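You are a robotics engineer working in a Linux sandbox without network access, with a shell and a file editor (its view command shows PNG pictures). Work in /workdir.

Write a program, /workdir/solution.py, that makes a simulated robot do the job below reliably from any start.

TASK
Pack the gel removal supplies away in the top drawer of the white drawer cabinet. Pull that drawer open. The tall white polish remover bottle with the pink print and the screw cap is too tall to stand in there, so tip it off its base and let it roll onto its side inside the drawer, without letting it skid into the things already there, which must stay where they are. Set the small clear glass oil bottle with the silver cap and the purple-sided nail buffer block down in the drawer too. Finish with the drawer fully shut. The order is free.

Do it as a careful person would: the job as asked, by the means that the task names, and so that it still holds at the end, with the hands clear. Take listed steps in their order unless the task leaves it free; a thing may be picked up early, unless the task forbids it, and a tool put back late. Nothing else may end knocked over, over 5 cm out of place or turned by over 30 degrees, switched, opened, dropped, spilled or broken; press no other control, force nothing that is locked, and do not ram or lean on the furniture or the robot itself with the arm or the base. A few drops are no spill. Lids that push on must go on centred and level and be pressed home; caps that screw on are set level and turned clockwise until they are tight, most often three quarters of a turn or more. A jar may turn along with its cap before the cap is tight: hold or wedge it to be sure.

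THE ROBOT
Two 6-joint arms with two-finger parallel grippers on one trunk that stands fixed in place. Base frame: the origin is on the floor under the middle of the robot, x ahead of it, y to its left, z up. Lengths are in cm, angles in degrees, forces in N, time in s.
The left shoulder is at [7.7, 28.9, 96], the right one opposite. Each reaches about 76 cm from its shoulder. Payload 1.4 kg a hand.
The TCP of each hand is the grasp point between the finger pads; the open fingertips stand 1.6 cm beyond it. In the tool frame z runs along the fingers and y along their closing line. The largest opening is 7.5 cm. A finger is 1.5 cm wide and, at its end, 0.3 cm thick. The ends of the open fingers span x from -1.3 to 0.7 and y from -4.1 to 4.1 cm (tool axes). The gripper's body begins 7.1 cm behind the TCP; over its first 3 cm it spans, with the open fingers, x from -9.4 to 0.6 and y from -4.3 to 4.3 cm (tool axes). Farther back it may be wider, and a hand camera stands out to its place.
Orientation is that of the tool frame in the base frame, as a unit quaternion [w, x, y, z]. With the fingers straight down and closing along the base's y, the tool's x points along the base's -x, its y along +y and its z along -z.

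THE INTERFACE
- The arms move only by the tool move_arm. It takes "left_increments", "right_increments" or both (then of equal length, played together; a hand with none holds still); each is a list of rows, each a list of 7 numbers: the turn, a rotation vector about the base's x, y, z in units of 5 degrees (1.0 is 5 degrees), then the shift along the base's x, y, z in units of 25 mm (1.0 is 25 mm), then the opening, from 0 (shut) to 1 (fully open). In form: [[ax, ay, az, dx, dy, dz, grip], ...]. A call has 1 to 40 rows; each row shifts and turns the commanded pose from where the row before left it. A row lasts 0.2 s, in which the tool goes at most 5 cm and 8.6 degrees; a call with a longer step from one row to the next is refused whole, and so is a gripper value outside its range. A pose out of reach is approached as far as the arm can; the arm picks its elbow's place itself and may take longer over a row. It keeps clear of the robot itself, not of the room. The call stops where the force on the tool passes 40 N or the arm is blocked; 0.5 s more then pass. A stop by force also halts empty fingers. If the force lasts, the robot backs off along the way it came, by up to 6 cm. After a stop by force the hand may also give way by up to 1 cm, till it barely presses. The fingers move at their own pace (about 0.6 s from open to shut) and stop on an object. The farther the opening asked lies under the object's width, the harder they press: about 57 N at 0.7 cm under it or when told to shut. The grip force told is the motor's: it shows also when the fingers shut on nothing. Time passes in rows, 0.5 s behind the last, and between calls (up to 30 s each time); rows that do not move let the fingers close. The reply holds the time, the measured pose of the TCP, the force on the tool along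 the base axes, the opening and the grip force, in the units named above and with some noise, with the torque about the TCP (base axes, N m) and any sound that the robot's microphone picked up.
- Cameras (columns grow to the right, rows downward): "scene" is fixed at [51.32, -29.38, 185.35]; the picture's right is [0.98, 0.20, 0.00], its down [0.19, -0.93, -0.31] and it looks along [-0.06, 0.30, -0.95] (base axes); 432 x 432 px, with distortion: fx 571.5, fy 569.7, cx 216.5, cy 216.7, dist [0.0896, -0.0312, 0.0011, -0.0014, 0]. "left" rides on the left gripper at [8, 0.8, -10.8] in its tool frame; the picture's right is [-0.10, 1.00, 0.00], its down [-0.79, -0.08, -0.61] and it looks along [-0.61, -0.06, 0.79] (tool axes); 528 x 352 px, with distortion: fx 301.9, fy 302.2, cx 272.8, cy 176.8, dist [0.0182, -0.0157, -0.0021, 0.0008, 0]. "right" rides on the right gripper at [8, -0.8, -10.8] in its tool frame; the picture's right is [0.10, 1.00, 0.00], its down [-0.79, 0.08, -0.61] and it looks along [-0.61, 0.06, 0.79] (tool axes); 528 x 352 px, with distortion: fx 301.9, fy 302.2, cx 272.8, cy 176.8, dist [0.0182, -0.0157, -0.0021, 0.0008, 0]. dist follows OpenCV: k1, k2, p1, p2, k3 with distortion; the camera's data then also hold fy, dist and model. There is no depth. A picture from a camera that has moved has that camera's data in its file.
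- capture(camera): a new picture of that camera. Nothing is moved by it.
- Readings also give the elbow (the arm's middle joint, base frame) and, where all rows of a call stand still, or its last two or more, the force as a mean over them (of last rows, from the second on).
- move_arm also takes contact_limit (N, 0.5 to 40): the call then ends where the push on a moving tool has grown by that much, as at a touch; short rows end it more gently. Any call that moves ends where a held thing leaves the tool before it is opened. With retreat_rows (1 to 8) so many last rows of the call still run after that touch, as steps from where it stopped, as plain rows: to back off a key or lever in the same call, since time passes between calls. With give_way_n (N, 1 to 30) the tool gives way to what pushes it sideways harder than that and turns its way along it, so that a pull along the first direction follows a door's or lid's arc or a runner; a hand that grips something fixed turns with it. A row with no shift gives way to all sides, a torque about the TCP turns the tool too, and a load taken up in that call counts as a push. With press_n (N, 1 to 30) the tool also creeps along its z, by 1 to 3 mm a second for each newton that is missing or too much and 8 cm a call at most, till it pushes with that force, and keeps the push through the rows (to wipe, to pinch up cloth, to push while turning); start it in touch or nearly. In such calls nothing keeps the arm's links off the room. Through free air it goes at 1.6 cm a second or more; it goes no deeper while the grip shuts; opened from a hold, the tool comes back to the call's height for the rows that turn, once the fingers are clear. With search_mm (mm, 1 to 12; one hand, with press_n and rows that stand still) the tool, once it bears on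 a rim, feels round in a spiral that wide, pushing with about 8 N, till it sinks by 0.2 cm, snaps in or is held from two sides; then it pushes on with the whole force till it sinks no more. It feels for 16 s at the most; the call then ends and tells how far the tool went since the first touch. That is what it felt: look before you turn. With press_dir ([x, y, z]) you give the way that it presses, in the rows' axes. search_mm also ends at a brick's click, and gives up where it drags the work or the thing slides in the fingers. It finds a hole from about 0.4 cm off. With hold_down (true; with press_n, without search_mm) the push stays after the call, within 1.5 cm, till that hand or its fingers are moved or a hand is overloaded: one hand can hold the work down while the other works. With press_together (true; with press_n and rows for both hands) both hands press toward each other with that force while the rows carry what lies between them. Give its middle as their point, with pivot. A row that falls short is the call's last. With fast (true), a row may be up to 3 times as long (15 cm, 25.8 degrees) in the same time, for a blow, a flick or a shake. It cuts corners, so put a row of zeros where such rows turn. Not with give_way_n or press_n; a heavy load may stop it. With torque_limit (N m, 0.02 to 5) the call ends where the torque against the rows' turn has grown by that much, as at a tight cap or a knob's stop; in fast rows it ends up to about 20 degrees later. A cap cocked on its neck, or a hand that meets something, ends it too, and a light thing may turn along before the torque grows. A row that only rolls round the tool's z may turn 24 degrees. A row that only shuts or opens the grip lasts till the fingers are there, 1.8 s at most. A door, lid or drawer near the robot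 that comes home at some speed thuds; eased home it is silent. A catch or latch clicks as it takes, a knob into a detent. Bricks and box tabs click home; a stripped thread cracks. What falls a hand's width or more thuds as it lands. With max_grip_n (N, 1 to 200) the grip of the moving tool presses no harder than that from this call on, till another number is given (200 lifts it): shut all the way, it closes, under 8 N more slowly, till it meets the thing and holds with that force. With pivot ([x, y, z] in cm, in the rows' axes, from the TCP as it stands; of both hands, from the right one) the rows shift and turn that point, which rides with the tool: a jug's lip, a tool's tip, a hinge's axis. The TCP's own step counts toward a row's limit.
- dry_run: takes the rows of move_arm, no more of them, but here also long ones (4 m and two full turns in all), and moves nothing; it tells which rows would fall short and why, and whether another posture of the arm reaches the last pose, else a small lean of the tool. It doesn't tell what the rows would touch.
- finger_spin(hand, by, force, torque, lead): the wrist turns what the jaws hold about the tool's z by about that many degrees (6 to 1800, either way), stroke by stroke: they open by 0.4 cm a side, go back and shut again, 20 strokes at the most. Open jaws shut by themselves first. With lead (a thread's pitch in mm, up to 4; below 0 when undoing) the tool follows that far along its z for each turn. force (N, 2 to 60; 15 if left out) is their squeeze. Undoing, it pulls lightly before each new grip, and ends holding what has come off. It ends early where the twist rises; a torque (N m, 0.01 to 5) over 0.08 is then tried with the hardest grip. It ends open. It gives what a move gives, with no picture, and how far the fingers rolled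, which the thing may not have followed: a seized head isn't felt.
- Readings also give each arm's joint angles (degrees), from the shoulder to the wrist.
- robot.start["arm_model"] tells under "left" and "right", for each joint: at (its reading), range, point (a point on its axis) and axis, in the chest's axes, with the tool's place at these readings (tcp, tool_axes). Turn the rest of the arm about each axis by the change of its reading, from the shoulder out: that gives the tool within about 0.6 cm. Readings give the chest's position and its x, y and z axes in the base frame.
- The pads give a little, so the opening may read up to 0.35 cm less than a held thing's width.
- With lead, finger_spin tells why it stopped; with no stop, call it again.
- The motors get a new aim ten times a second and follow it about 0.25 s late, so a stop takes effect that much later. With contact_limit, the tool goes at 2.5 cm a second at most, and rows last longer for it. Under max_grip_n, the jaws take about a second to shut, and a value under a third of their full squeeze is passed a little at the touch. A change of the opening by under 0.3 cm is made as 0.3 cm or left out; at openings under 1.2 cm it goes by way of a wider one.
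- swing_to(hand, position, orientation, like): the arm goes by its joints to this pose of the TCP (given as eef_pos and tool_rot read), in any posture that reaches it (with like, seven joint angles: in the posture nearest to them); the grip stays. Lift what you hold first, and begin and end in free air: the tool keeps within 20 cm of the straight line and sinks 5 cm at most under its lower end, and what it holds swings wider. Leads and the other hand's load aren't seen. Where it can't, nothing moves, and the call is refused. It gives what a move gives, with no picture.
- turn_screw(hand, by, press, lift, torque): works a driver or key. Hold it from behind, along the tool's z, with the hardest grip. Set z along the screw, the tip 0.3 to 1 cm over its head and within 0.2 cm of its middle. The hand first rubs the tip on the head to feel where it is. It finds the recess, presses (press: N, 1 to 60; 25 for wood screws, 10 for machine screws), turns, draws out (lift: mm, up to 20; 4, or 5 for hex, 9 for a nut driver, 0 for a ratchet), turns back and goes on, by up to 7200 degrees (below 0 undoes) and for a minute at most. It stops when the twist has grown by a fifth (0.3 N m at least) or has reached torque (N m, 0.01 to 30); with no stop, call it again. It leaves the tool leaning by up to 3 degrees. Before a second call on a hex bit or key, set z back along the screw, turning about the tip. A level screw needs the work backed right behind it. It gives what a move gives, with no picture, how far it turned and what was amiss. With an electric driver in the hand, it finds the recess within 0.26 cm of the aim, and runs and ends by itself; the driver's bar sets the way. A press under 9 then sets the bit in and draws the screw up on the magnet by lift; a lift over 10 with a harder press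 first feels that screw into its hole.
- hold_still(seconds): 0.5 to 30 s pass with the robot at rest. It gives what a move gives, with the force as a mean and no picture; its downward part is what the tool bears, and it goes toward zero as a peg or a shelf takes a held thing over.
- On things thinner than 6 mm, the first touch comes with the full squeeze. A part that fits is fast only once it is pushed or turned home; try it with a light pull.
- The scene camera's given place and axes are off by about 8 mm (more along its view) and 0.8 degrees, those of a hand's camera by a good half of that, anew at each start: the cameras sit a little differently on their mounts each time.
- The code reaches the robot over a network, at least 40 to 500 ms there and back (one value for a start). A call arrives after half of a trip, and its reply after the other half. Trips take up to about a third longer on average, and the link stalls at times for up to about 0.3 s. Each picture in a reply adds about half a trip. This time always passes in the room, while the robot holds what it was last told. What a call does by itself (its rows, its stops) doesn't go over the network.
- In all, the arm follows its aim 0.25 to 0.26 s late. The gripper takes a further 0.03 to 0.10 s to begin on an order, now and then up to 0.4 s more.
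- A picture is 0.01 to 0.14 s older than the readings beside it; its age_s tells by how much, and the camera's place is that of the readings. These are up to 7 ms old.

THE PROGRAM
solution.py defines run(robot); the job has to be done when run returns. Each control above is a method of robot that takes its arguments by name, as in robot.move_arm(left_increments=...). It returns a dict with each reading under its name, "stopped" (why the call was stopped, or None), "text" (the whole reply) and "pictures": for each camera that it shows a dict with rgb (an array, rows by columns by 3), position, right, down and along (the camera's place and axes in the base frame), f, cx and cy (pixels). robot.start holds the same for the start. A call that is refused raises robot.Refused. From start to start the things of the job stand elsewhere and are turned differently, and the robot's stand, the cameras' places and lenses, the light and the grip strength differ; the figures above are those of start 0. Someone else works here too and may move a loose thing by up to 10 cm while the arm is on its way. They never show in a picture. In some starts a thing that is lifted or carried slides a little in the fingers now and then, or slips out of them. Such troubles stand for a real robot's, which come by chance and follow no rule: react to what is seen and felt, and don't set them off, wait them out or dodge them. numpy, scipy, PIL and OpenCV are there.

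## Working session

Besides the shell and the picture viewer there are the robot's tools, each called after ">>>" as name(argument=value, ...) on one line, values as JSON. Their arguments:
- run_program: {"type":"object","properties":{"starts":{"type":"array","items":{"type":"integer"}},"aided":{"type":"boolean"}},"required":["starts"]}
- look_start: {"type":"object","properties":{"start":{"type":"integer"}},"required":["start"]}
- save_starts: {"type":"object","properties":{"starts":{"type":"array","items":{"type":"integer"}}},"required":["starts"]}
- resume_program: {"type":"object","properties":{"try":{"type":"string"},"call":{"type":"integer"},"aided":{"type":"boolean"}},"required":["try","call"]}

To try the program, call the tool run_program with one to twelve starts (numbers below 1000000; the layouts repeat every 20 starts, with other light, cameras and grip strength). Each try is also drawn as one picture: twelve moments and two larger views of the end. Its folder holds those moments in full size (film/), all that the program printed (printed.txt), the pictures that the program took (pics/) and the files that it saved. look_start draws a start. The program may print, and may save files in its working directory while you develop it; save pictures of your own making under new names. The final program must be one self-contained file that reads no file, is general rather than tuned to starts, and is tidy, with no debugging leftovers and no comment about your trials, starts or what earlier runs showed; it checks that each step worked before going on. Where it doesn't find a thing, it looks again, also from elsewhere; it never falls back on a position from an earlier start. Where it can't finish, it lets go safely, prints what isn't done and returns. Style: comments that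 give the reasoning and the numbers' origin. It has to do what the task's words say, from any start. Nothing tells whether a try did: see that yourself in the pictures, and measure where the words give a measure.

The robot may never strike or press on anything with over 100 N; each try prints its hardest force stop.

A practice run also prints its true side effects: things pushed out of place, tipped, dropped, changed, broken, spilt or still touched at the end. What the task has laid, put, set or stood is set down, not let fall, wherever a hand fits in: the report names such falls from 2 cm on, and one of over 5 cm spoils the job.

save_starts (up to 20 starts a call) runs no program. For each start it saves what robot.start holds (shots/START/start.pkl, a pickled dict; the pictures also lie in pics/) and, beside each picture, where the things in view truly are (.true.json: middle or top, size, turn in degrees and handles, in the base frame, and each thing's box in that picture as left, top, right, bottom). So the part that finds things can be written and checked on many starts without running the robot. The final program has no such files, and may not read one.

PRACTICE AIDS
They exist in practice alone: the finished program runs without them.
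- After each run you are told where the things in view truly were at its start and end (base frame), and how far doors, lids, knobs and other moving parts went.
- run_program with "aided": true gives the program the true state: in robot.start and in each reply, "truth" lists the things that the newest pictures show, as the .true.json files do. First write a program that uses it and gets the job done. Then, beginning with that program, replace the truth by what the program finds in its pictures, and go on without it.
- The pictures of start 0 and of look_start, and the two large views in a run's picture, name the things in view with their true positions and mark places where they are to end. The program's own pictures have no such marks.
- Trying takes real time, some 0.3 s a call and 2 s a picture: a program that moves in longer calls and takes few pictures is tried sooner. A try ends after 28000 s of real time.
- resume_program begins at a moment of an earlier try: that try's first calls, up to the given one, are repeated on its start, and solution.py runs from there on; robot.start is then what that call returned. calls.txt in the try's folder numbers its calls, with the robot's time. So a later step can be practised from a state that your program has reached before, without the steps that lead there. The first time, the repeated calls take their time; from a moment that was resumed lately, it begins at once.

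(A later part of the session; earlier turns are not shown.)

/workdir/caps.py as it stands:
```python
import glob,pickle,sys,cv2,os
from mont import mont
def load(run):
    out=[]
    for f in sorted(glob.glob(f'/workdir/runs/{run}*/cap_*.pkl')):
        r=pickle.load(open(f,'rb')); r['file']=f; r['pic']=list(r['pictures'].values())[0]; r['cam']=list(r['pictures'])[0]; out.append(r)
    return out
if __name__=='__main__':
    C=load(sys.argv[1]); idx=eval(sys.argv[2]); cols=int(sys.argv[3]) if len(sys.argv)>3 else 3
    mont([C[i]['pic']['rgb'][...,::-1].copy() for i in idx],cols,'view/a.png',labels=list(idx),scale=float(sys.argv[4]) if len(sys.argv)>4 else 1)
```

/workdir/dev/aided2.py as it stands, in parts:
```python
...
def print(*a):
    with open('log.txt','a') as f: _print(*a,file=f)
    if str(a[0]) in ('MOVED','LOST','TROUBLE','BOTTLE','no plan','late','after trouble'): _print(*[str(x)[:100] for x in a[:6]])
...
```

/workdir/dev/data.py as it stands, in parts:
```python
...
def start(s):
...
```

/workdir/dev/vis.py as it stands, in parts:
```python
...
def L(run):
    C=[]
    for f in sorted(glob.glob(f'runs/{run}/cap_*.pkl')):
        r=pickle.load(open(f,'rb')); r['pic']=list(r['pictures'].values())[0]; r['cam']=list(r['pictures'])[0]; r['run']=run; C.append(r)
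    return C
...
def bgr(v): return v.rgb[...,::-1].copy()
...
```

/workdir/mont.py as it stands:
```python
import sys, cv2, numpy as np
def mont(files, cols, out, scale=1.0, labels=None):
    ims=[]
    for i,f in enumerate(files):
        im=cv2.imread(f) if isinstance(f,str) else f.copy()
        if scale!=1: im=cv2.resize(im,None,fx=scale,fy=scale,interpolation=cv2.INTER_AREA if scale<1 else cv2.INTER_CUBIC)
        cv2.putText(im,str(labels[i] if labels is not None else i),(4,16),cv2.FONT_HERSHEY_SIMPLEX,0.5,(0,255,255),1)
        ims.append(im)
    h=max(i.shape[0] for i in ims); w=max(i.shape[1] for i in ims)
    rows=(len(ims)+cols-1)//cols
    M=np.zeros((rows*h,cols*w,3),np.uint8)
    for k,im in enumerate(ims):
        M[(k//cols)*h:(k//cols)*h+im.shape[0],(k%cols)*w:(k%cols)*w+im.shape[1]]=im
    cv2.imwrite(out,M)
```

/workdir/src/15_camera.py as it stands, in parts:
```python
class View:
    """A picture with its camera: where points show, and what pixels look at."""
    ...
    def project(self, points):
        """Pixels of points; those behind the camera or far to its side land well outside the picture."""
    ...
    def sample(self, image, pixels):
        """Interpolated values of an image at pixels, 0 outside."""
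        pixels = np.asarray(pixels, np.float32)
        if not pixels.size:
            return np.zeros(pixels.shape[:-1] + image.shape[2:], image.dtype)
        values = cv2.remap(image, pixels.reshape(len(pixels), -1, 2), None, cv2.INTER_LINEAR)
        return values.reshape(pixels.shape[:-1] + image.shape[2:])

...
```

```bash
cd /workdir && cat dev/aided2.py dev/e5.py dev/vis.py dev/data.py
```

```text
import pickle
np.set_printoptions(precision=2,suppress=True,linewidth=190)
_print=print
def print(*a):
    with open('log.txt','a') as f: _print(*a,file=f)
    if str(a[0]) in ('MOVED','LOST','TROUBLE','BOTTLE','no plan','late','after trouble'): _print(*[str(x)[:100] for x in a[:6]])
TN={REMOVER:'polish remover bottle',OIL:'cuticle oil bottle',BUFFER:'nail buffer'}
class Job:
    def __init__(s,robot):
        s.robot=robot; s.readings=dict(robot.start); s.n=0; s.cont={}
        s.hands={n:Hand(robot,n,s.readings) for n in HANDS}
        s.truth=s.snap('scene','init')['truth']
        t=s.tr('top drawer'); ax=-np.array(t['axis']); H=np.array(t['handles'][0])+unit(ax)*t['now']
        s.room=Room(H,bearing(ax)); s.room.pull=t['now']
        for n,m in (HANDS,HANDS[::-1]): s.hands[n].other=s.hands[m]; s.hands[n].room=s.room
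        s.absorb()
    def tr(s,name): return next((t for t in s.truth if t['name']==name),None)
    def snap(s,cam,tag,**more):
        r=s.robot.capture(camera=cam); r={**s.readings,**r,**more}; r['tag']=tag; r.pop('arm_model',None)
        if hasattr(s,'room'): r['room']=(s.room.origin,s.room.yaw)
        pickle.dump(r,open(f'cap_{s.n:02d}_{cam}_{tag}.pkl','wb')); s.n+=1
        return r
    def update(s,cam='scene',tag='upd'):
        s.truth=s.snap(cam,tag)['truth']; s.absorb()
    def absorb(s):
        room=s.room
        t=s.tr('top drawer')
        if t: room.pull=t['now']
        cont=[]; held=[h.load[0] for h in s.hands.values() if h.load]
        for t in s.truth:
            name=next((n for n in TN if TN[n]==t['name']),None)
            if name==BUFFER and abs(t['size'][1]-2.7)>.01: name=None
            if name in held: continue
            if name:
                c=np.array(t['centre'])
                if t['tilt']>45:
                    lid=s.tr('lid' if name==REMOVER else 'oil brush cap')
                    a=bearing(np.array(lid['centre'])-c) if lid and name!=BUFFER else t['yaw']+90
                    room.things[name]=Thing(name,c,turn(2,a)@turn(1,90))
                else: room.things[name]=Thing(name,[c[0],c[1],t['foot_top_z'][0]+SIZE[name][2]/2],turn(2,t['yaw']))
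            elif 'size' in t and 'centre' in t and room.in_drawer(t['centre']) and t['name'] not in ('lid','oil brush cap'):
                cont.append((t['name'],room.to_room(t['centre'])+[room.pull,0,0],t['size'],t['yaw']))
        if len(cont)>=len(s.cont): s.cont=cont
        room.contents=[Box(room.to_base(c-[room.pull,0,0]),z,y) for _,c,z,y in s.cont]
    def log(s,h,tag,p=None):
        print(f"{s.readings['time_s']:.1f} {h.name} {tag}",'at',s.room.to_room(h.pose()[0]),'err','' if p is None else h.pose()[0]-p,'slack',h.slack[:3],'F',h.read('contact_force'),'gap',h.read('finger_gap'),h.read('grasp_force'),[l[:90] for l in s.readings['text'].split('\n') if not l.startswith(('left_','right_','chest','time_s','left joints','right joints'))] or '')
    def view(s,h,pts,along,dist,tag):
        h.opening=FULL_GAP
        m,p,R=plan_view(h,s.room.to_base(pts),s.room.axes@along,dist)
        print('view',h.name,tag,round(m,1))
        if m<9: h.travel(p,R); s.update(h.name,tag); return True
    def best(s,plan):
        pl={n:plan(h) for n,h in s.hands.items()}; n=min(pl,key=lambda n:pl[n][0])
        if not np.isfinite(pl[n][0]): raise Trouble('no plan '+plan.__name__)
        return (s.hands[n],*pl[n][1:])
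    def cab(s,h,tag): return s.view(h,np.stack(grid([FRONT_U],(-15,0,15),(25,40,55,66)),-1),[.75,0,-.65],45,tag)
    def open_drawer(s):
        h,p,R=s.best(plan_pull)
        z=R[0][:,2]; h.opening=3.6; u=s.room.axes[:,0]
        h.travel(p[0]-8*z,R[0]); s.snap(h.name,'prehandle')
        h.move(p[0]-3.5*z,R[0],within=.3)
        h.follow(p[0],R[0],4); s.log(h,'at handle',p[0])
        h.fingers(0,30); s.log(h,'gripped',p[0])
        h.follow(p[1:],R[1:],7.0); s.log(h,'pulled',p[-1])
        lag=(p[-1]-h.pose()[0])@u
        if lag<-.7: h.follow(p[-1],R[-1],4.0,strain=max(lag,-2)*u); s.log(h,'pulled2',p[-1])
        h.relax(); h.fingers(3.6); s.log(h,'open',p[-1])
        h.move(h.pose()[0]-3.5*R[-1][:,2]); h.move(h.pose()[0]+5*UP); s.room.pull=-s.room.to_room(p[-1])[0]
        s.look_drawer(h,'drawer'); s.update(tag='opened'); print('pull',s.room.pull,'contents',s.cont); s.main=h
    def look_drawer(s,h,tag):
        s.view(h,np.stack(grid(np.linspace(FRONT_U-s.room.pull,0,5),(-12,0,12),[DRAWER_Z+3]),-1),[0.15,0,-1],45,tag)
    def moved(s,thing): 
        d=s.room.things[thing.name].centre-thing.centre
        if np.linalg.norm(d)>.7: print('MOVED',thing.name,d,bearing(s.room.things[thing.name].axes[:,0])-bearing(thing.axes[:,0])); return True
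    def pick(s,c,thing):
        h,p,R=c.hand,c.p,c.R; z=R[:,2]
        h.opening=FULL_GAP
        h.travel(p-STAND_OFF*z,R); s.update(h.name,'pre_'+thing.name[:3])
        if s.moved(thing): return False
        h.opening=open_for(c.width,3.5)
        h.move(p-4*z,R,within=.4); s.update(h.name,'pre2_'+thing.name[:3])
        if s.moved(thing): print('late'); h.move(p-STAND_OFF*z,R); return False
        if thing.name==BUFFER:
            for depth in np.arange(.2,2,.5):
                h.follow(p-depth*UP,R,3)
                if h.pose()[0][2]-(p[2]-depth)>.4: break
            s.log(h,'at desk',p); h.follow(h.pose()[0]-.25*UP,R,3)
        else: h.follow(p,R,4)
        s.log(h,'at',p); s.slack0=h.slack.copy()
        h.fingers(0,GRIP_FORCE[thing.name]); s.log(h,'grip',p)
        h.load=(thing.name,*in_tool(thing,*h.pose())); del s.room.things[thing.name]
        h.move(p+5*UP,speed=6); s.log(h,'lifted',p+5*UP); r=s.snap(h.name,'held_'+thing.name[:3]); s.cmp(h,r)
        if h.read('finger_gap')<c.width-1.2: print('LOST'); raise Trouble('lost')
        return True
    def cmp(s,h,r):
        for t in r['truth']:
            if t['name']==TN[h.load[0]] and t['size'][1]!=2.6: print('   true-thought',np.array(t['centre'])-h.held().centre+UP*(SIZE[h.load[0]][2]-t['size'][2])/2,t['tilt'])
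    def put(s,c):
        h,places=c.hand,c.places
        p,R,val=put_poses(h,places,*h.load[1:],c.width); i=val.argmin(); p,R=p[i],R[i]
        print('put at',s.room.to_room(places.centre[i]),val[i],'tool z',R[:,2])
        h.travel(p+9*UP,R); s.log(h,'above',p+9*UP); s.cmp(h,s.snap(h.name,'carried_'+places.name[:3]))
        h.move(p+3*UP,R,speed=6)
        for depth in np.arange(.4,3.5,.6):
            h.follow(p-depth*UP,R,2.5)
            if h.pose()[0][2]-(p[2]-depth)>.5: break
        s.log(h,'touch',p)
        s.room.things[places.name]=h.held(); h.load=None; h.slack=s.slack0
        h.relax(); h.fingers(open_for(c.width,2.0)); s.log(h,'released',p)
        h.move(h.pose()[0]+9*UP,speed=7); s.update(h.name,'put_'+places.name[:3])
        print('now at',s.room.to_room(s.room.things[places.name].centre))
    def carry(s,name):
        for leg in range(6):
            th=s.room.things[name]; G=drawer_places(s.room,name)
            if s.room.in_drawer(th.centre): return True
            c=plan_carry(list(s.hands.values()),th,G)
            if c.hand is None: print('no plan',name); return
            try:
                if s.pick(c,th):
                    s.put(c)
                    if c.places is G: return True
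            except Trouble as e:
                print('TROUBLE',e,s.readings['text'][-300:]); h=c.hand; s.snap(h.name,'trouble')
                if h.read('finger_gap')>c.width-1.2 and h.load: raise
                h.load=None; s.room.things[name]=th; h.opening=FULL_GAP; h.follow(h.pose()[0]-8*h.pose()[1][:,2],h.pose()[1],8); s.update(h.name,'lost'); h.park(); s.update(tag='lost')
                print('after trouble',s.room.to_room(s.room.things[name].centre),s.room.things[name].lying)
    def tip(s):
        h,p,R=s.best(plan_tip); print('tip',h.name,R[0][:,2])
        h.opening=FULL_GAP; h.travel(p[0]+[0,0,6]-2*s.room.axes[:,0],R[0]); s.snap(h.name,'pretip0'); h.fingers(FORK_GAP)
        h.move(p[0],R[0],within=.3); s.update(h.name,'pretip')
        b0=s.room.to_room(s.room.things[REMOVER].centre)
        h.follow(p[1:],R[1:],3.0); s.log(h,'tipped',p[-1])
        h.move(p[0]+6*UP,R[0]); s.look_drawer(h,'lying')
        b=s.room.things[REMOVER]
        print('BOTTLE',b0,'->',s.room.to_room(b.centre),'axis',b.axes[:,2]@s.room.axes)
    def shut(s):
        h,p,R=s.best(plan_push); u=s.room.axes[:,0]; print('push',h.name,R[0][:,2],R[-1][:,2],R[0][:,0],s.room.to_room(p[0]),s.room.to_room(p[-1]))
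        h.fingers(0,10); h.travel(p[0]+6*UP,R[0])
        h.move(p[0],R[0],within=.5)
        h.follow(p[1:],R[1:],5.0); s.log(h,'pushed',p[-1]); s.update(h.name,'pushed'); print('pull',s.room.pull)
        for k in (2,3.5):
            if 'click' in s.readings['text']: break
            h.follow(p[-1],R[-1],3.0,strain=k*u); s.log(h,'pressed',p[-1])
        h.move(p[-1]-4*u+2*UP,R[-1]); s.cab(h,'shut'); print('pull',s.room.pull)
GRIP_FORCE = {REMOVER: 20.0, OIL: 15.0, BUFFER: 8.0}
def run(robot):
    j=Job(robot); L=j.hands['left']
    for h in j.hands.values(): h.park()
    j.update(tag='parked')
    for n in HANDS:
        h=j.hands[n]
        if n=='left' or np.isfinite(plan_pull(h)[0]): j.cab(h,'cab')
        if n=='left':
            for k,v in enumerate((34,52)): j.view(h,np.stack(grid((-25,-14,-3),v+np.array([-12,0,12]),[DESK_Z+3]),-1),[.5,.1,-.85],42,f'desk{k}')
    j.open_drawer()
    if j.carry(REMOVER): j.tip()
    j.carry(BUFFER); j.carry(OIL)
    j.look_drawer(j.main,'packed')
    for n,t in j.room.things.items(): print(n,j.room.to_room(t.centre)+[j.room.pull,0,0])
    if j.room.things[REMOVER].lying or not j.room.in_drawer(j.room.things[REMOVER].centre): j.shut()
    for h in j.hands.values(): h.park()
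    j.update(tag='end')
import sys,time,glob,pickle,os; sys.path[:0]=['dev','.']
exec(''.join(open(f).read() for f in sorted(glob.glob('src/[1-6]*.py'))))
from caps import load
from mont import mont
np.set_printoptions(precision=2,suppress=True,linewidth=200)
RUNS=sorted(os.path.basename(d) for d in glob.glob('runs/0*') if os.path.exists(d+'/cap_01_scene_parked.pkl'))
def L(run):
    C=[]
    for f in sorted(glob.glob(f'runs/{run}/cap_*.pkl')):
        r=pickle.load(open(f,'rb')); r['pic']=list(r['pictures'].values())[0]; r['cam']=list(r['pictures'])[0]; r['run']=run; C.append(r)
    return C
def pose(c):
    w,x,y,z=c[c['cam']+'_tool_rot']; return np.array(c[c['cam']+'_eef_pos']),Rotation.from_quat([x,y,z,w]).as_matrix()
def hview(c,mask=True):
    v=View(c['pic']); p,R=pose(c)
    if mask:
        for b in finger_bodies(c[c['cam']+'_finger_gap']): v.hide(p+b@R.T,10)
    return v
def draw(im,view,lines,col=(0,0,255)):
    for a,b in np.reshape(lines,(-1,2,3)):
        cv2.polylines(im,[(view.project(np.linspace(a,b,12))*16).astype(np.int32)],False,col,1,cv2.LINE_AA,4)
    return im
def bgr(v): return v.rgb[...,::-1].copy()
def tr(c,name): return next((t for t in c['truth'] if t['name']==name),None)
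import json,pickle,numpy as np
def start(s):
    d=pickle.load(open(f'/workdir/shots/{s}/start.pkl','rb'))
    T={}
    for c in ['scene','left','right']:
        for t in json.load(open(f'/workdir/shots/{s}/pics/000_{c}.true.json'))['things']:
            T.setdefault(t['name'],t)
    H=np.array(T['top drawer']['handles'][0]); u=-np.array(T['top drawer']['axis']); u/=np.linalg.norm(u)
    Rr=np.c_[u,[-u[1],u[0],0],[0,0,1]]; o=np.array([H[0],H[1],0])
    return d,T,o,Rr
```

```bash
cd /workdir && ls runs && cat > dev/m1.py <<'EOF'
import sys; sys.path[:0]=['dev','.']
from vis import *
ims=[]
for s in range(20):
    d=pickle.load(open(f'shots/{s}/start.pkl','rb'))
    ims.append(d['pictures']['scene']['rgb'][...,::-1].copy())
mont(ims,5,'view/a.png',0.9,[str(i) for i in range(20)])
EOF
python3 dev/m1.py; cat mont.py caps.py
```

```text
002_start15
003_start0
004_start0
005_start0
006_start0
006_start1
006_start2
009_start0
010_start0
011_start0
012_start0
013_start1
014_start1
015_start1
016_start1
016_start2
016_start3
017_start10
017_start11
017_start4
017_start5
017_start6
017_start7
017_start8
017_start9
018_start10
018_start12
018_start13
018_start14
018_start15
018_start16
import sys, cv2, numpy as np
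def mont(files, cols, out, scale=1.0, labels=None):
    ims=[]
    for i,f in enumerate(files):
        im=cv2.imread(f) if isinstance(f,str) else f.copy()
        if scale!=1: im=cv2.resize(im,None,fx=scale,fy=scale,interpolation=cv2.INTER_AREA if scale<1 else cv2.INTER_CUBIC)
        cv2.putText(im,str(labels[i] if labels is not None else i),(4,16),cv2.FONT_HERSHEY_SIMPLEX,0.5,(0,255,255),1)
        ims.append(im)
    h=max(i.shape[0] for i in ims); w=max(i.shape[1] for i in ims)
    rows=(len(ims)+cols-1)//cols
    M=np.zeros((rows*h,cols*w,3),np.uint8)
    for k,im in enumerate(ims):
        M[(k//cols)*h:(k//cols)*h+im.shape[0],(k%cols)*w:(k%cols)*w+im.shape[1]]=im
    cv2.imwrite(out,M)
import glob,pickle,sys,cv2,os
from mont import mont
def load(run):
    out=[]
    for f in sorted(glob.glob(f'/workdir/runs/{run}*/cap_*.pkl')):
        r=pickle.load(open(f,'rb')); r['file']=f; r['pic']=list(r['pictures'].values())[0]; r['cam']=list(r['pictures'])[0]; out.append(r)
    return out
if __name__=='__main__':
    C=load(sys.argv[1]); idx=eval(sys.argv[2]); cols=int(sys.argv[3]) if len(sys.argv)>3 else 3
    mont([C[i]['pic']['rgb'][...,::-1].copy() for i in idx],cols,'view/a.png',labels=list(idx),scale=float(sys.argv[4]) if len(sys.argv)>4 else 1)
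```

View /workdir/view/a.png

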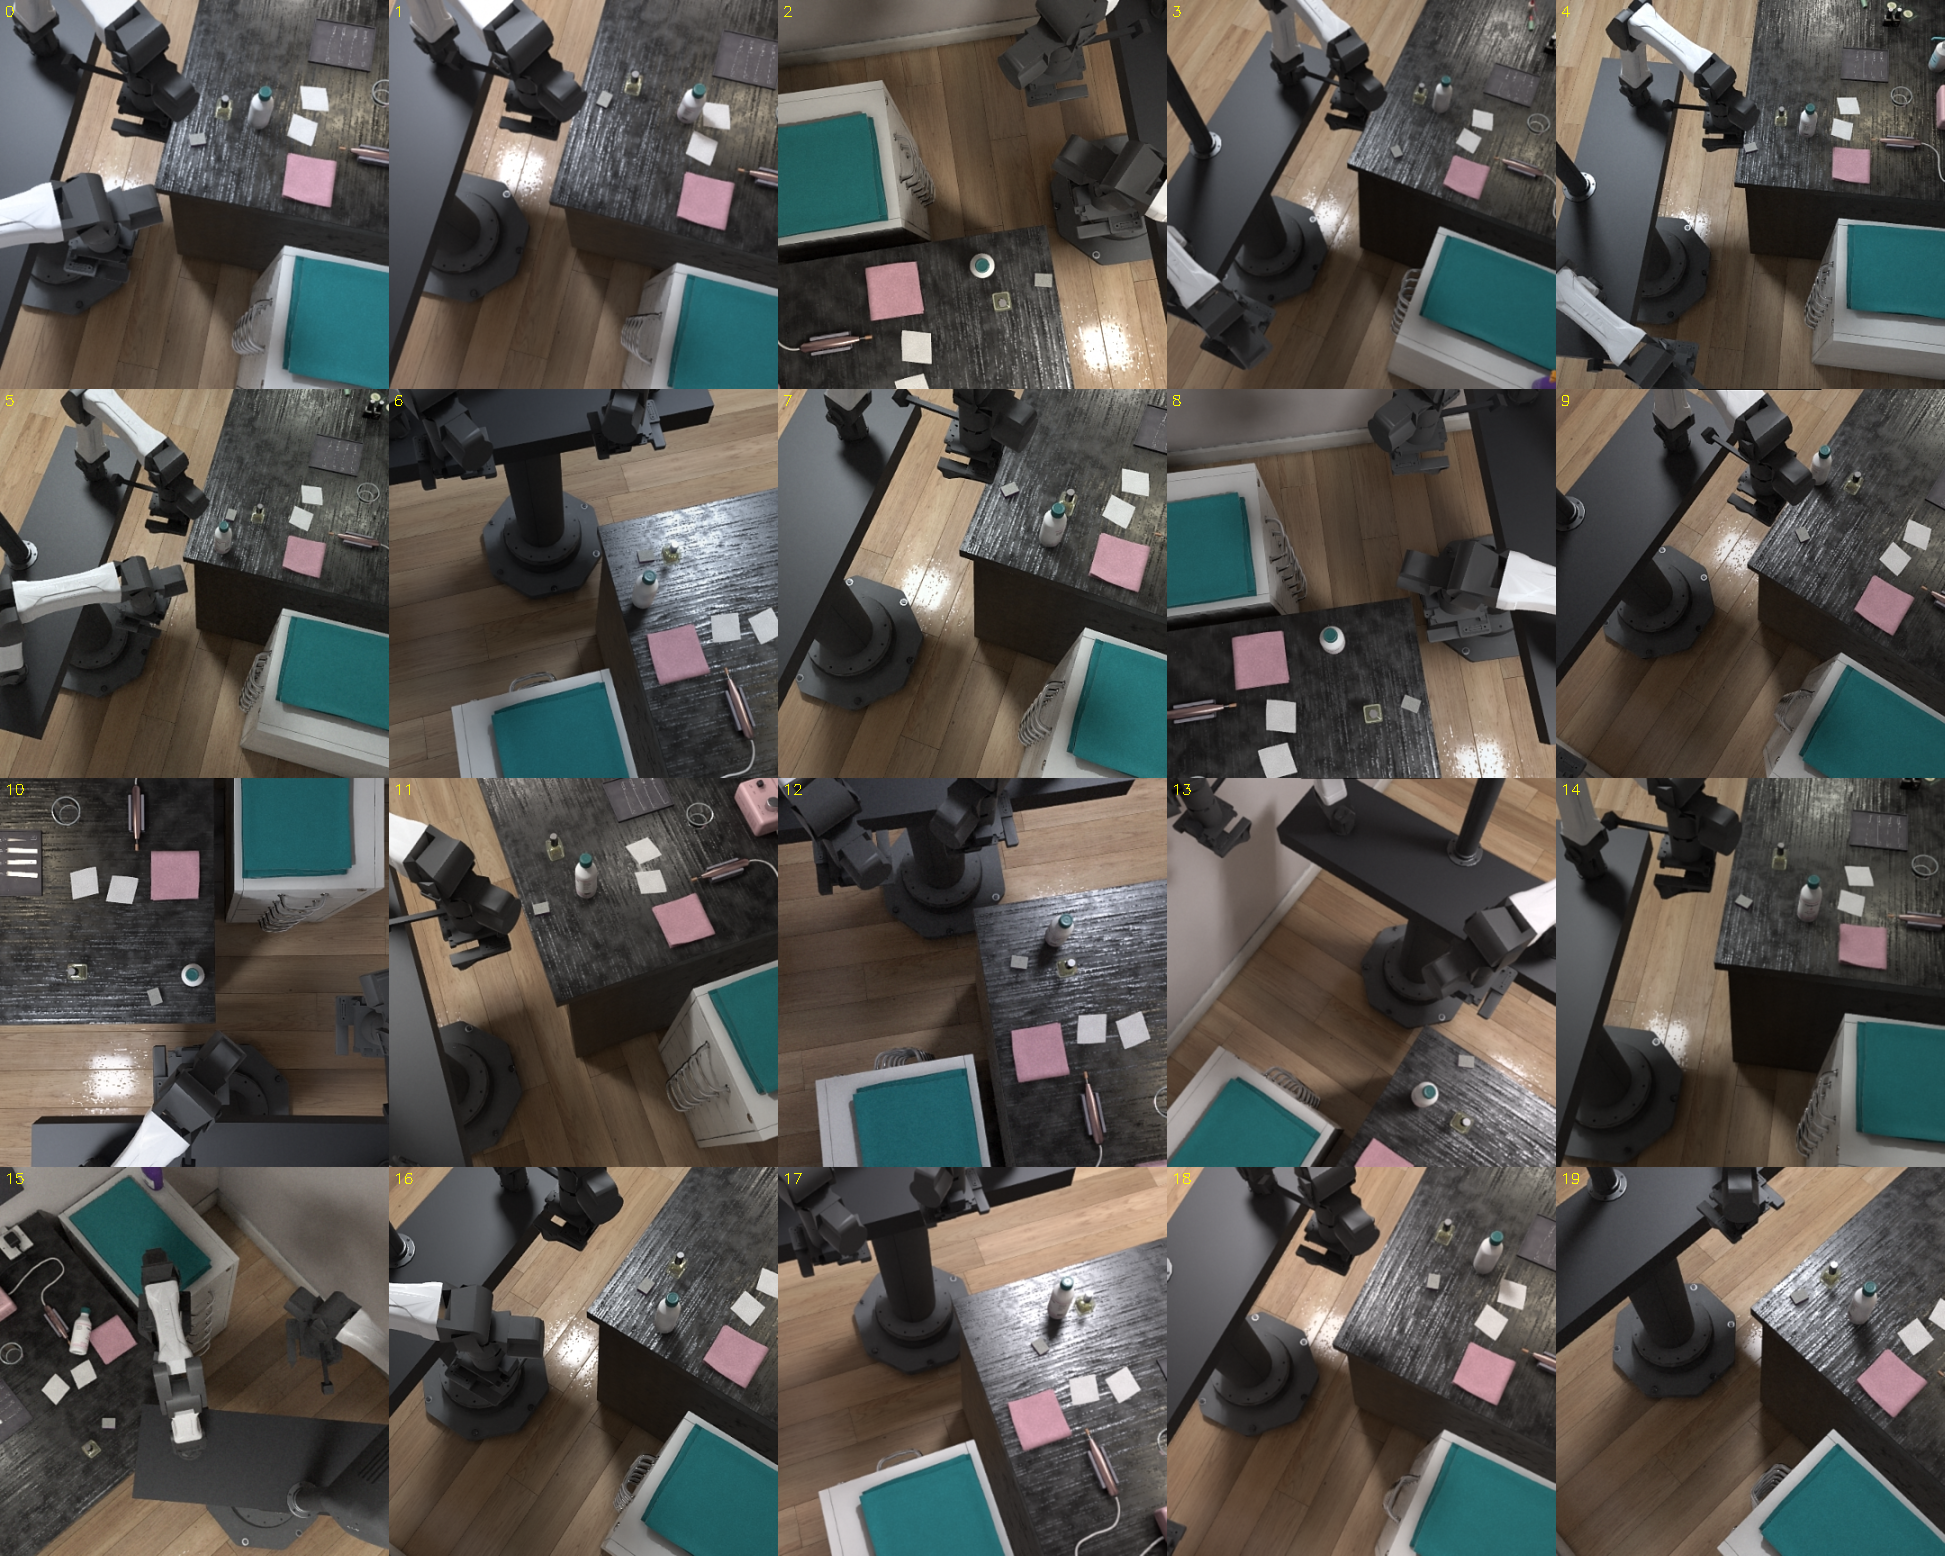

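```bash
cd /workdir && cat > dev/m2.py <<'EOF'
import sys; sys.path[:0]=['dev','.']
from vis import *
from data import start
import json
ims=[]
for s in range(20):
    d,T,o,Rr=start(s)
    v=View(d['pictures']['scene'])
    U,V=np.meshgrid(np.arange(-35,60,.3),np.arange(50,-30,-.3))
    P=np.stack([U,V,np.full_like(U,68.5)],-1)@Rr.T+o
    im=v.sample(v.rgb,v.project(P))[...,::-1].copy()
    f=lambda u,v:(int((u+35)/.3),int((50-v)/.3))
    cv2.rectangle(im,f(4.3,18),f(55,-18),(0,0,255),1)
    ims.append(im)
    if s in (0,15):
        for n,t in T.items():
            if 'centre' in t: print(s,n,(np.array(t['centre'])-o)@Rr,t.get('size'),t.get('yaw'),t.get('foot_top_z'))
mont(ims,5,'view/a.png',1,[str(i) for i in range(20)])
EOF
python3 dev/m2.py
```

```text
0 top drawer [19.5  0.  58.9] None None None
0 polish remover bottle [-7.7 44.4 82.6] [4.8, 4.8, 13.3] 173.0 [76.0, 89.3]
0 cuticle oil bottle [-16.   44.7  78.6] [3.5, 3.5, 5.2] -90.0 [76.0, 81.2]
0 nail buffer [-20.6  36.3  76.6] [3.6, 2.7, 1.3] -159.0 [76.0, 77.3]
0 oil brush cap [-16.   44.7  80.2] [1.7, 1.7, 6.0] -90.0 [77.2, 83.2]
0 lid [-7.7 44.4 88.7] [2.8, 2.8, 1.8] 173.0 [87.8, 89.6]
0 desk towel [ 5.9 32.1 76.3] None None None
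0 lint-free wipe [ 2.9 44.1 76.1] None None None
15 top drawer [19.52 -0.   58.9 ] None None None
15 polish remover bottle [12.8 36.7 78.4] [4.8, 4.8, 13.3] -92.0 [75.6, 81.1]
15 cuticle oil bottle [-15.98  55.15  78.6 ] [3.5, 3.5, 5.2] -45.0 [76.0, 81.2]
15 nail buffer [-13.15  47.23  76.6 ] [3.6, 2.7, 1.3] 94.0 [76.0, 77.3]
15 desk towel [ 5.94 31.54 76.3 ] None None None
15 lint-free wipe [ 2.9  44.05 76.1 ] None None None
15 lid [16.97 32.24 78.4 ] [2.8, 2.8, 1.8] -92.0 [76.8, 79.9]
15 oil brush cap [-15.98  55.15  80.2 ] [1.7, 1.7, 6.0] -45.0 [77.2, 83.2]
15 handpiece rest [20.08 40.59 76.9 ] [3.6, 8.0, 1.9] -49.0 [76.0, 77.9]
15 nail drill handpiece [20.01 40.66 77.6 ] [1.9, 1.9, 11.8] -51.0 [76.6, 78.5]
```

View /workdir/view/a.png

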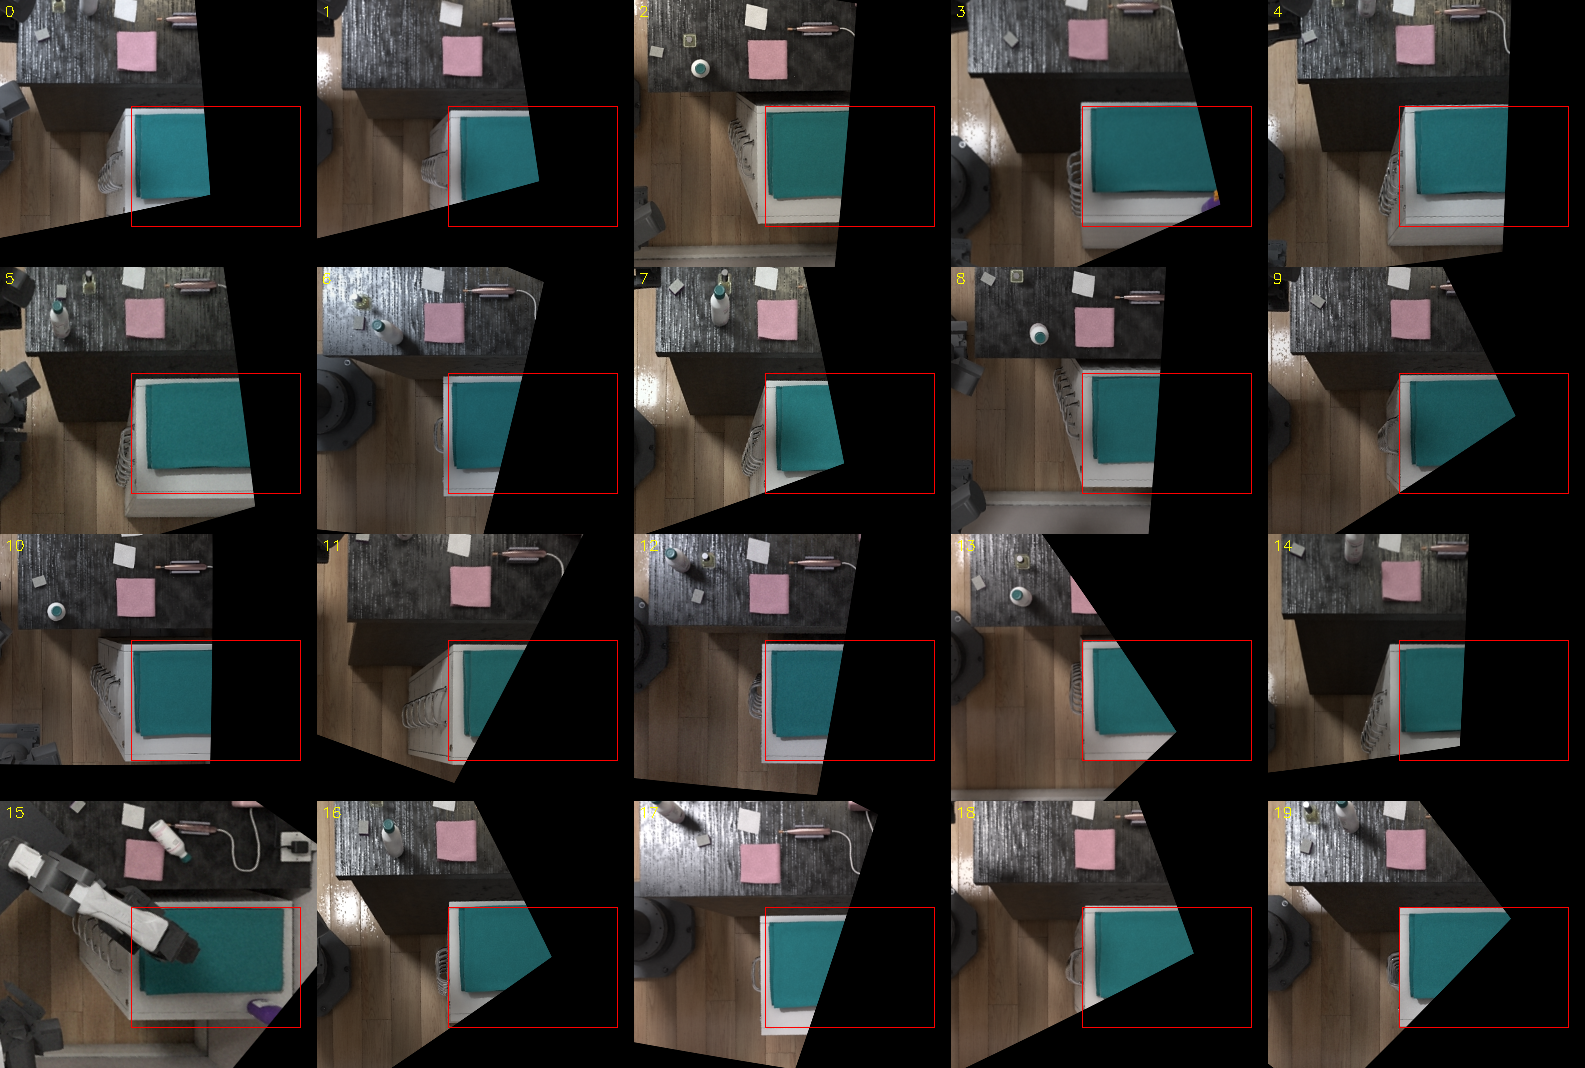

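```bash
cd /workdir && cat > dev/m3.py <<'EOF'
import sys; sys.path[:0]=['dev','.']
from vis import *
import json
C=L('017_start4')
print([(i,c['cam'],c['tag']) for i,c in enumerate(C)])
print(C[3]['truth'][:3])
ims=[]
for name in ('nail buffer','cuticle oil bottle'):
  for s in range(0,40):
    d=pickle.load(open(f'shots/{s}/start.pkl','rb'))
    T=json.load(open(f'shots/{s}/pics/000_scene.true.json'))['things']
    t=next((t for t in T if t['name']==name),None)
    if t is None: print('missing',s,name); ims.append(np.zeros((40,40,3),np.uint8)); continue
    k=[k for k in t if 'box' in k][0]
    l,tp,r,b=t[k]; x,y=int((l+r)/2),int((tp+b)/2)
    im=cv2.copyMakeBorder(d['pictures']['scene']['rgb'][...,::-1],25,25,25,25,cv2.BORDER_CONSTANT)
    ims.append(im[y:y+50,x:x+50].copy())
mont(ims,10,'view/a.png',3,[str(i%40) for i in range(80)])
EOF
python3 dev/m3.py
```

```text
[(0, 'scene', 'init'), (1, 'scene', 'parked'), (2, 'left', 'cab'), (3, 'left', 'desk0'), (4, 'left', 'desk1'), (5, 'right', 'cab'), (6, 'right', 'prehandle'), (7, 'right', 'drawer'), (8, 'scene', 'opened'), (9, 'left', 'pre_pol'), (10, 'left', 'pre2_pol'), (11, 'left', 'held_pol'), (12, 'left', 'carried_pol'), (13, 'left', 'put_pol'), (14, 'right', 'pretip0'), (15, 'right', 'pretip'), (16, 'right', 'lying'), (17, 'left', 'pre_nai'), (18, 'left', 'pre2_nai'), (19, 'left', 'held_nai'), (20, 'left', 'carried_nai'), (21, 'left', 'put_nai'), (22, 'right', 'pre_nai'), (23, 'right', 'pre2_nai'), (24, 'right', 'held_nai'), (25, 'right', 'carried_nai'), (26, 'right', 'put_nai'), (27, 'left', 'pre_oil'), (28, 'left', 'pre2_oil'), (29, 'left', 'held_oil'), (30, 'left', 'carried_oil'), (31, 'left', 'put_oil'), (32, 'right', 'packed'), (33, 'right', 'pushed'), (34, 'right', 'shut'), (35, 'scene', 'end')]
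[{'name': 'top drawer', 'centre': [83.5, -13.0, 58.9], 'handles': [[64.0, -13.0, 60.7]], 'moves': 'slides', 'axis': [-1.0, 0.0, 0.0], 'now': 0.0, 'shut_open': [0.0, 41.5]}, {'name': 'polish remover bottle', 'centre': [56.2, 29.3, 82.6], 'size': [4.8, 4.8, 13.3], 'yaw': -92.0, 'tilt': 0, 'foot_top_z': [76.0, 89.3]}, {'name': 'cuticle oil bottle', 'centre': [48.0, 32.2, 78.6], 'size': [3.5, 3.5, 5.2], 'yaw': -90.0, 'tilt': 0, 'foot_top_z': [76.0, 81.2]}]
```

View /workdir/view/a.png

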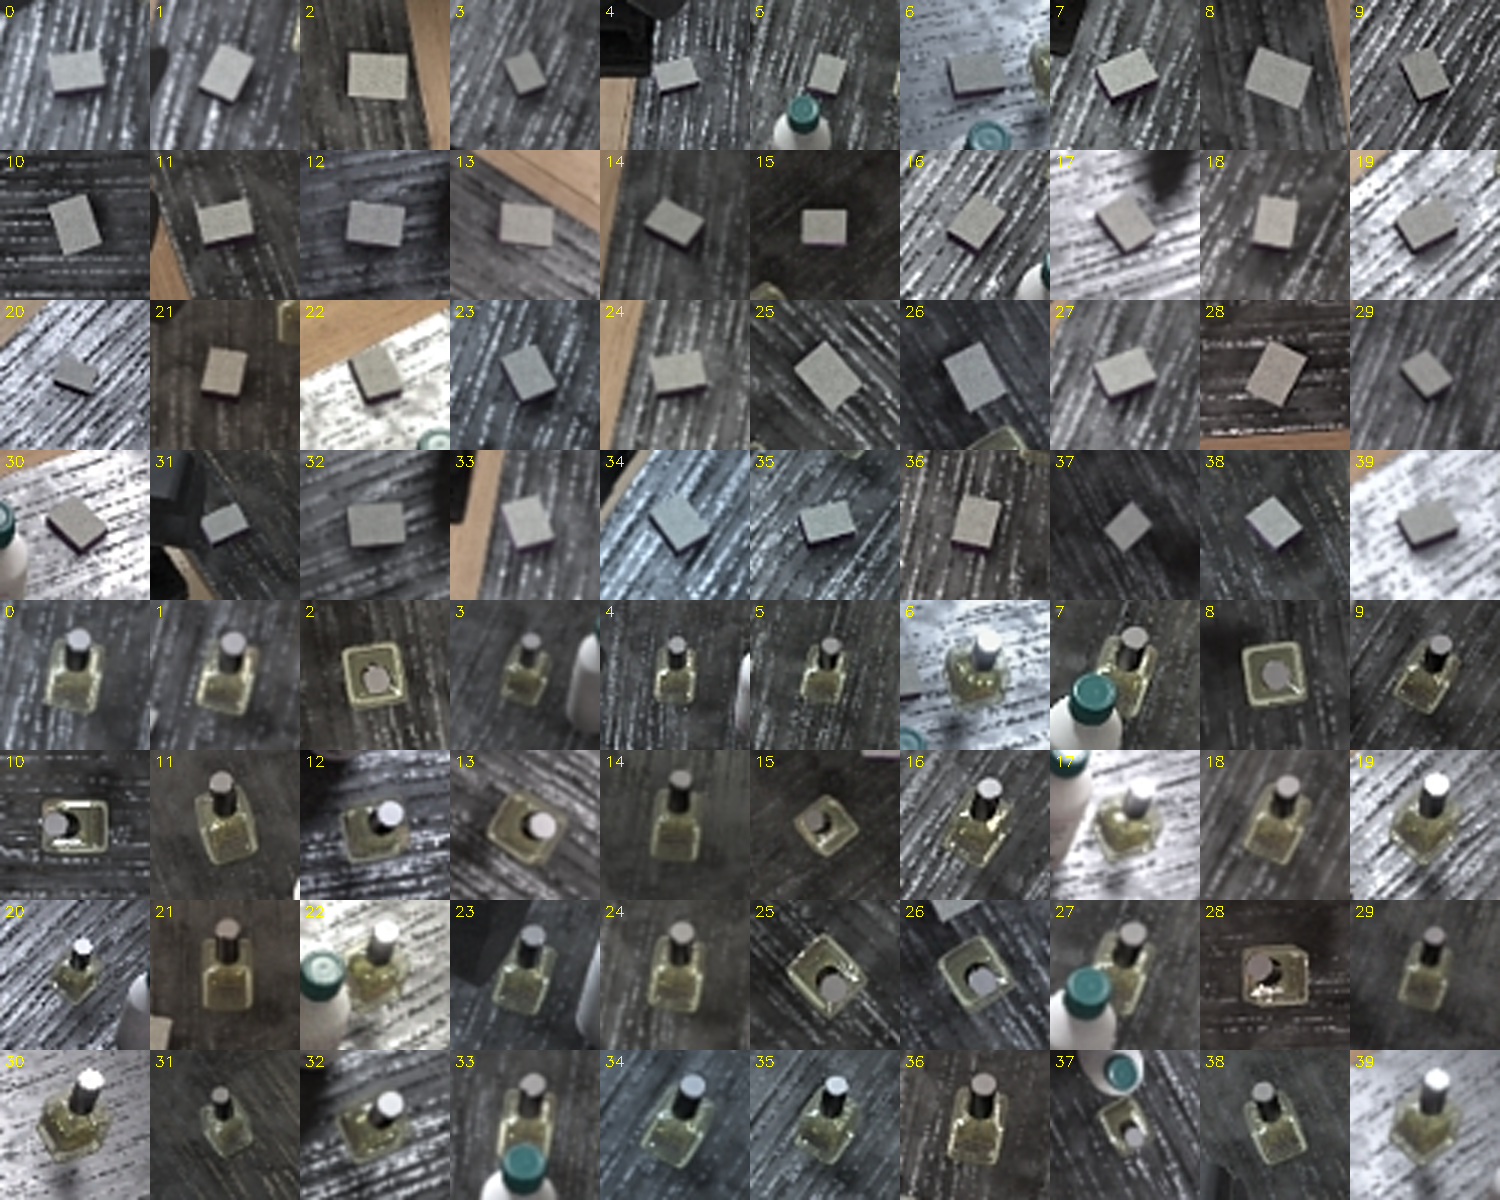

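```bash
cd /workdir && cat > dev/m4.py <<'EOF'
import sys; sys.path[:0]=['dev','.']
from vis import *
ims=[];lab=[]
for run in sys.argv[2].split(','):
    C=L(run)
    for tag in sys.argv[1].split(','):
        c=next((c for c in C if c['tag']==tag),None)
        if c: ims.append(bgr(View(c['pic']))); lab.append(run[4:]+' '+tag)
mont(ims,int(sys.argv[3]),'view/a.png',float(sys.argv[4]),lab)
EOF
python3 dev/m4.py pre_pol,pre_oil,pre_nai 017_start4,017_start7,018_start13,018_start15 3 1.15
```

```text
(no output)
```

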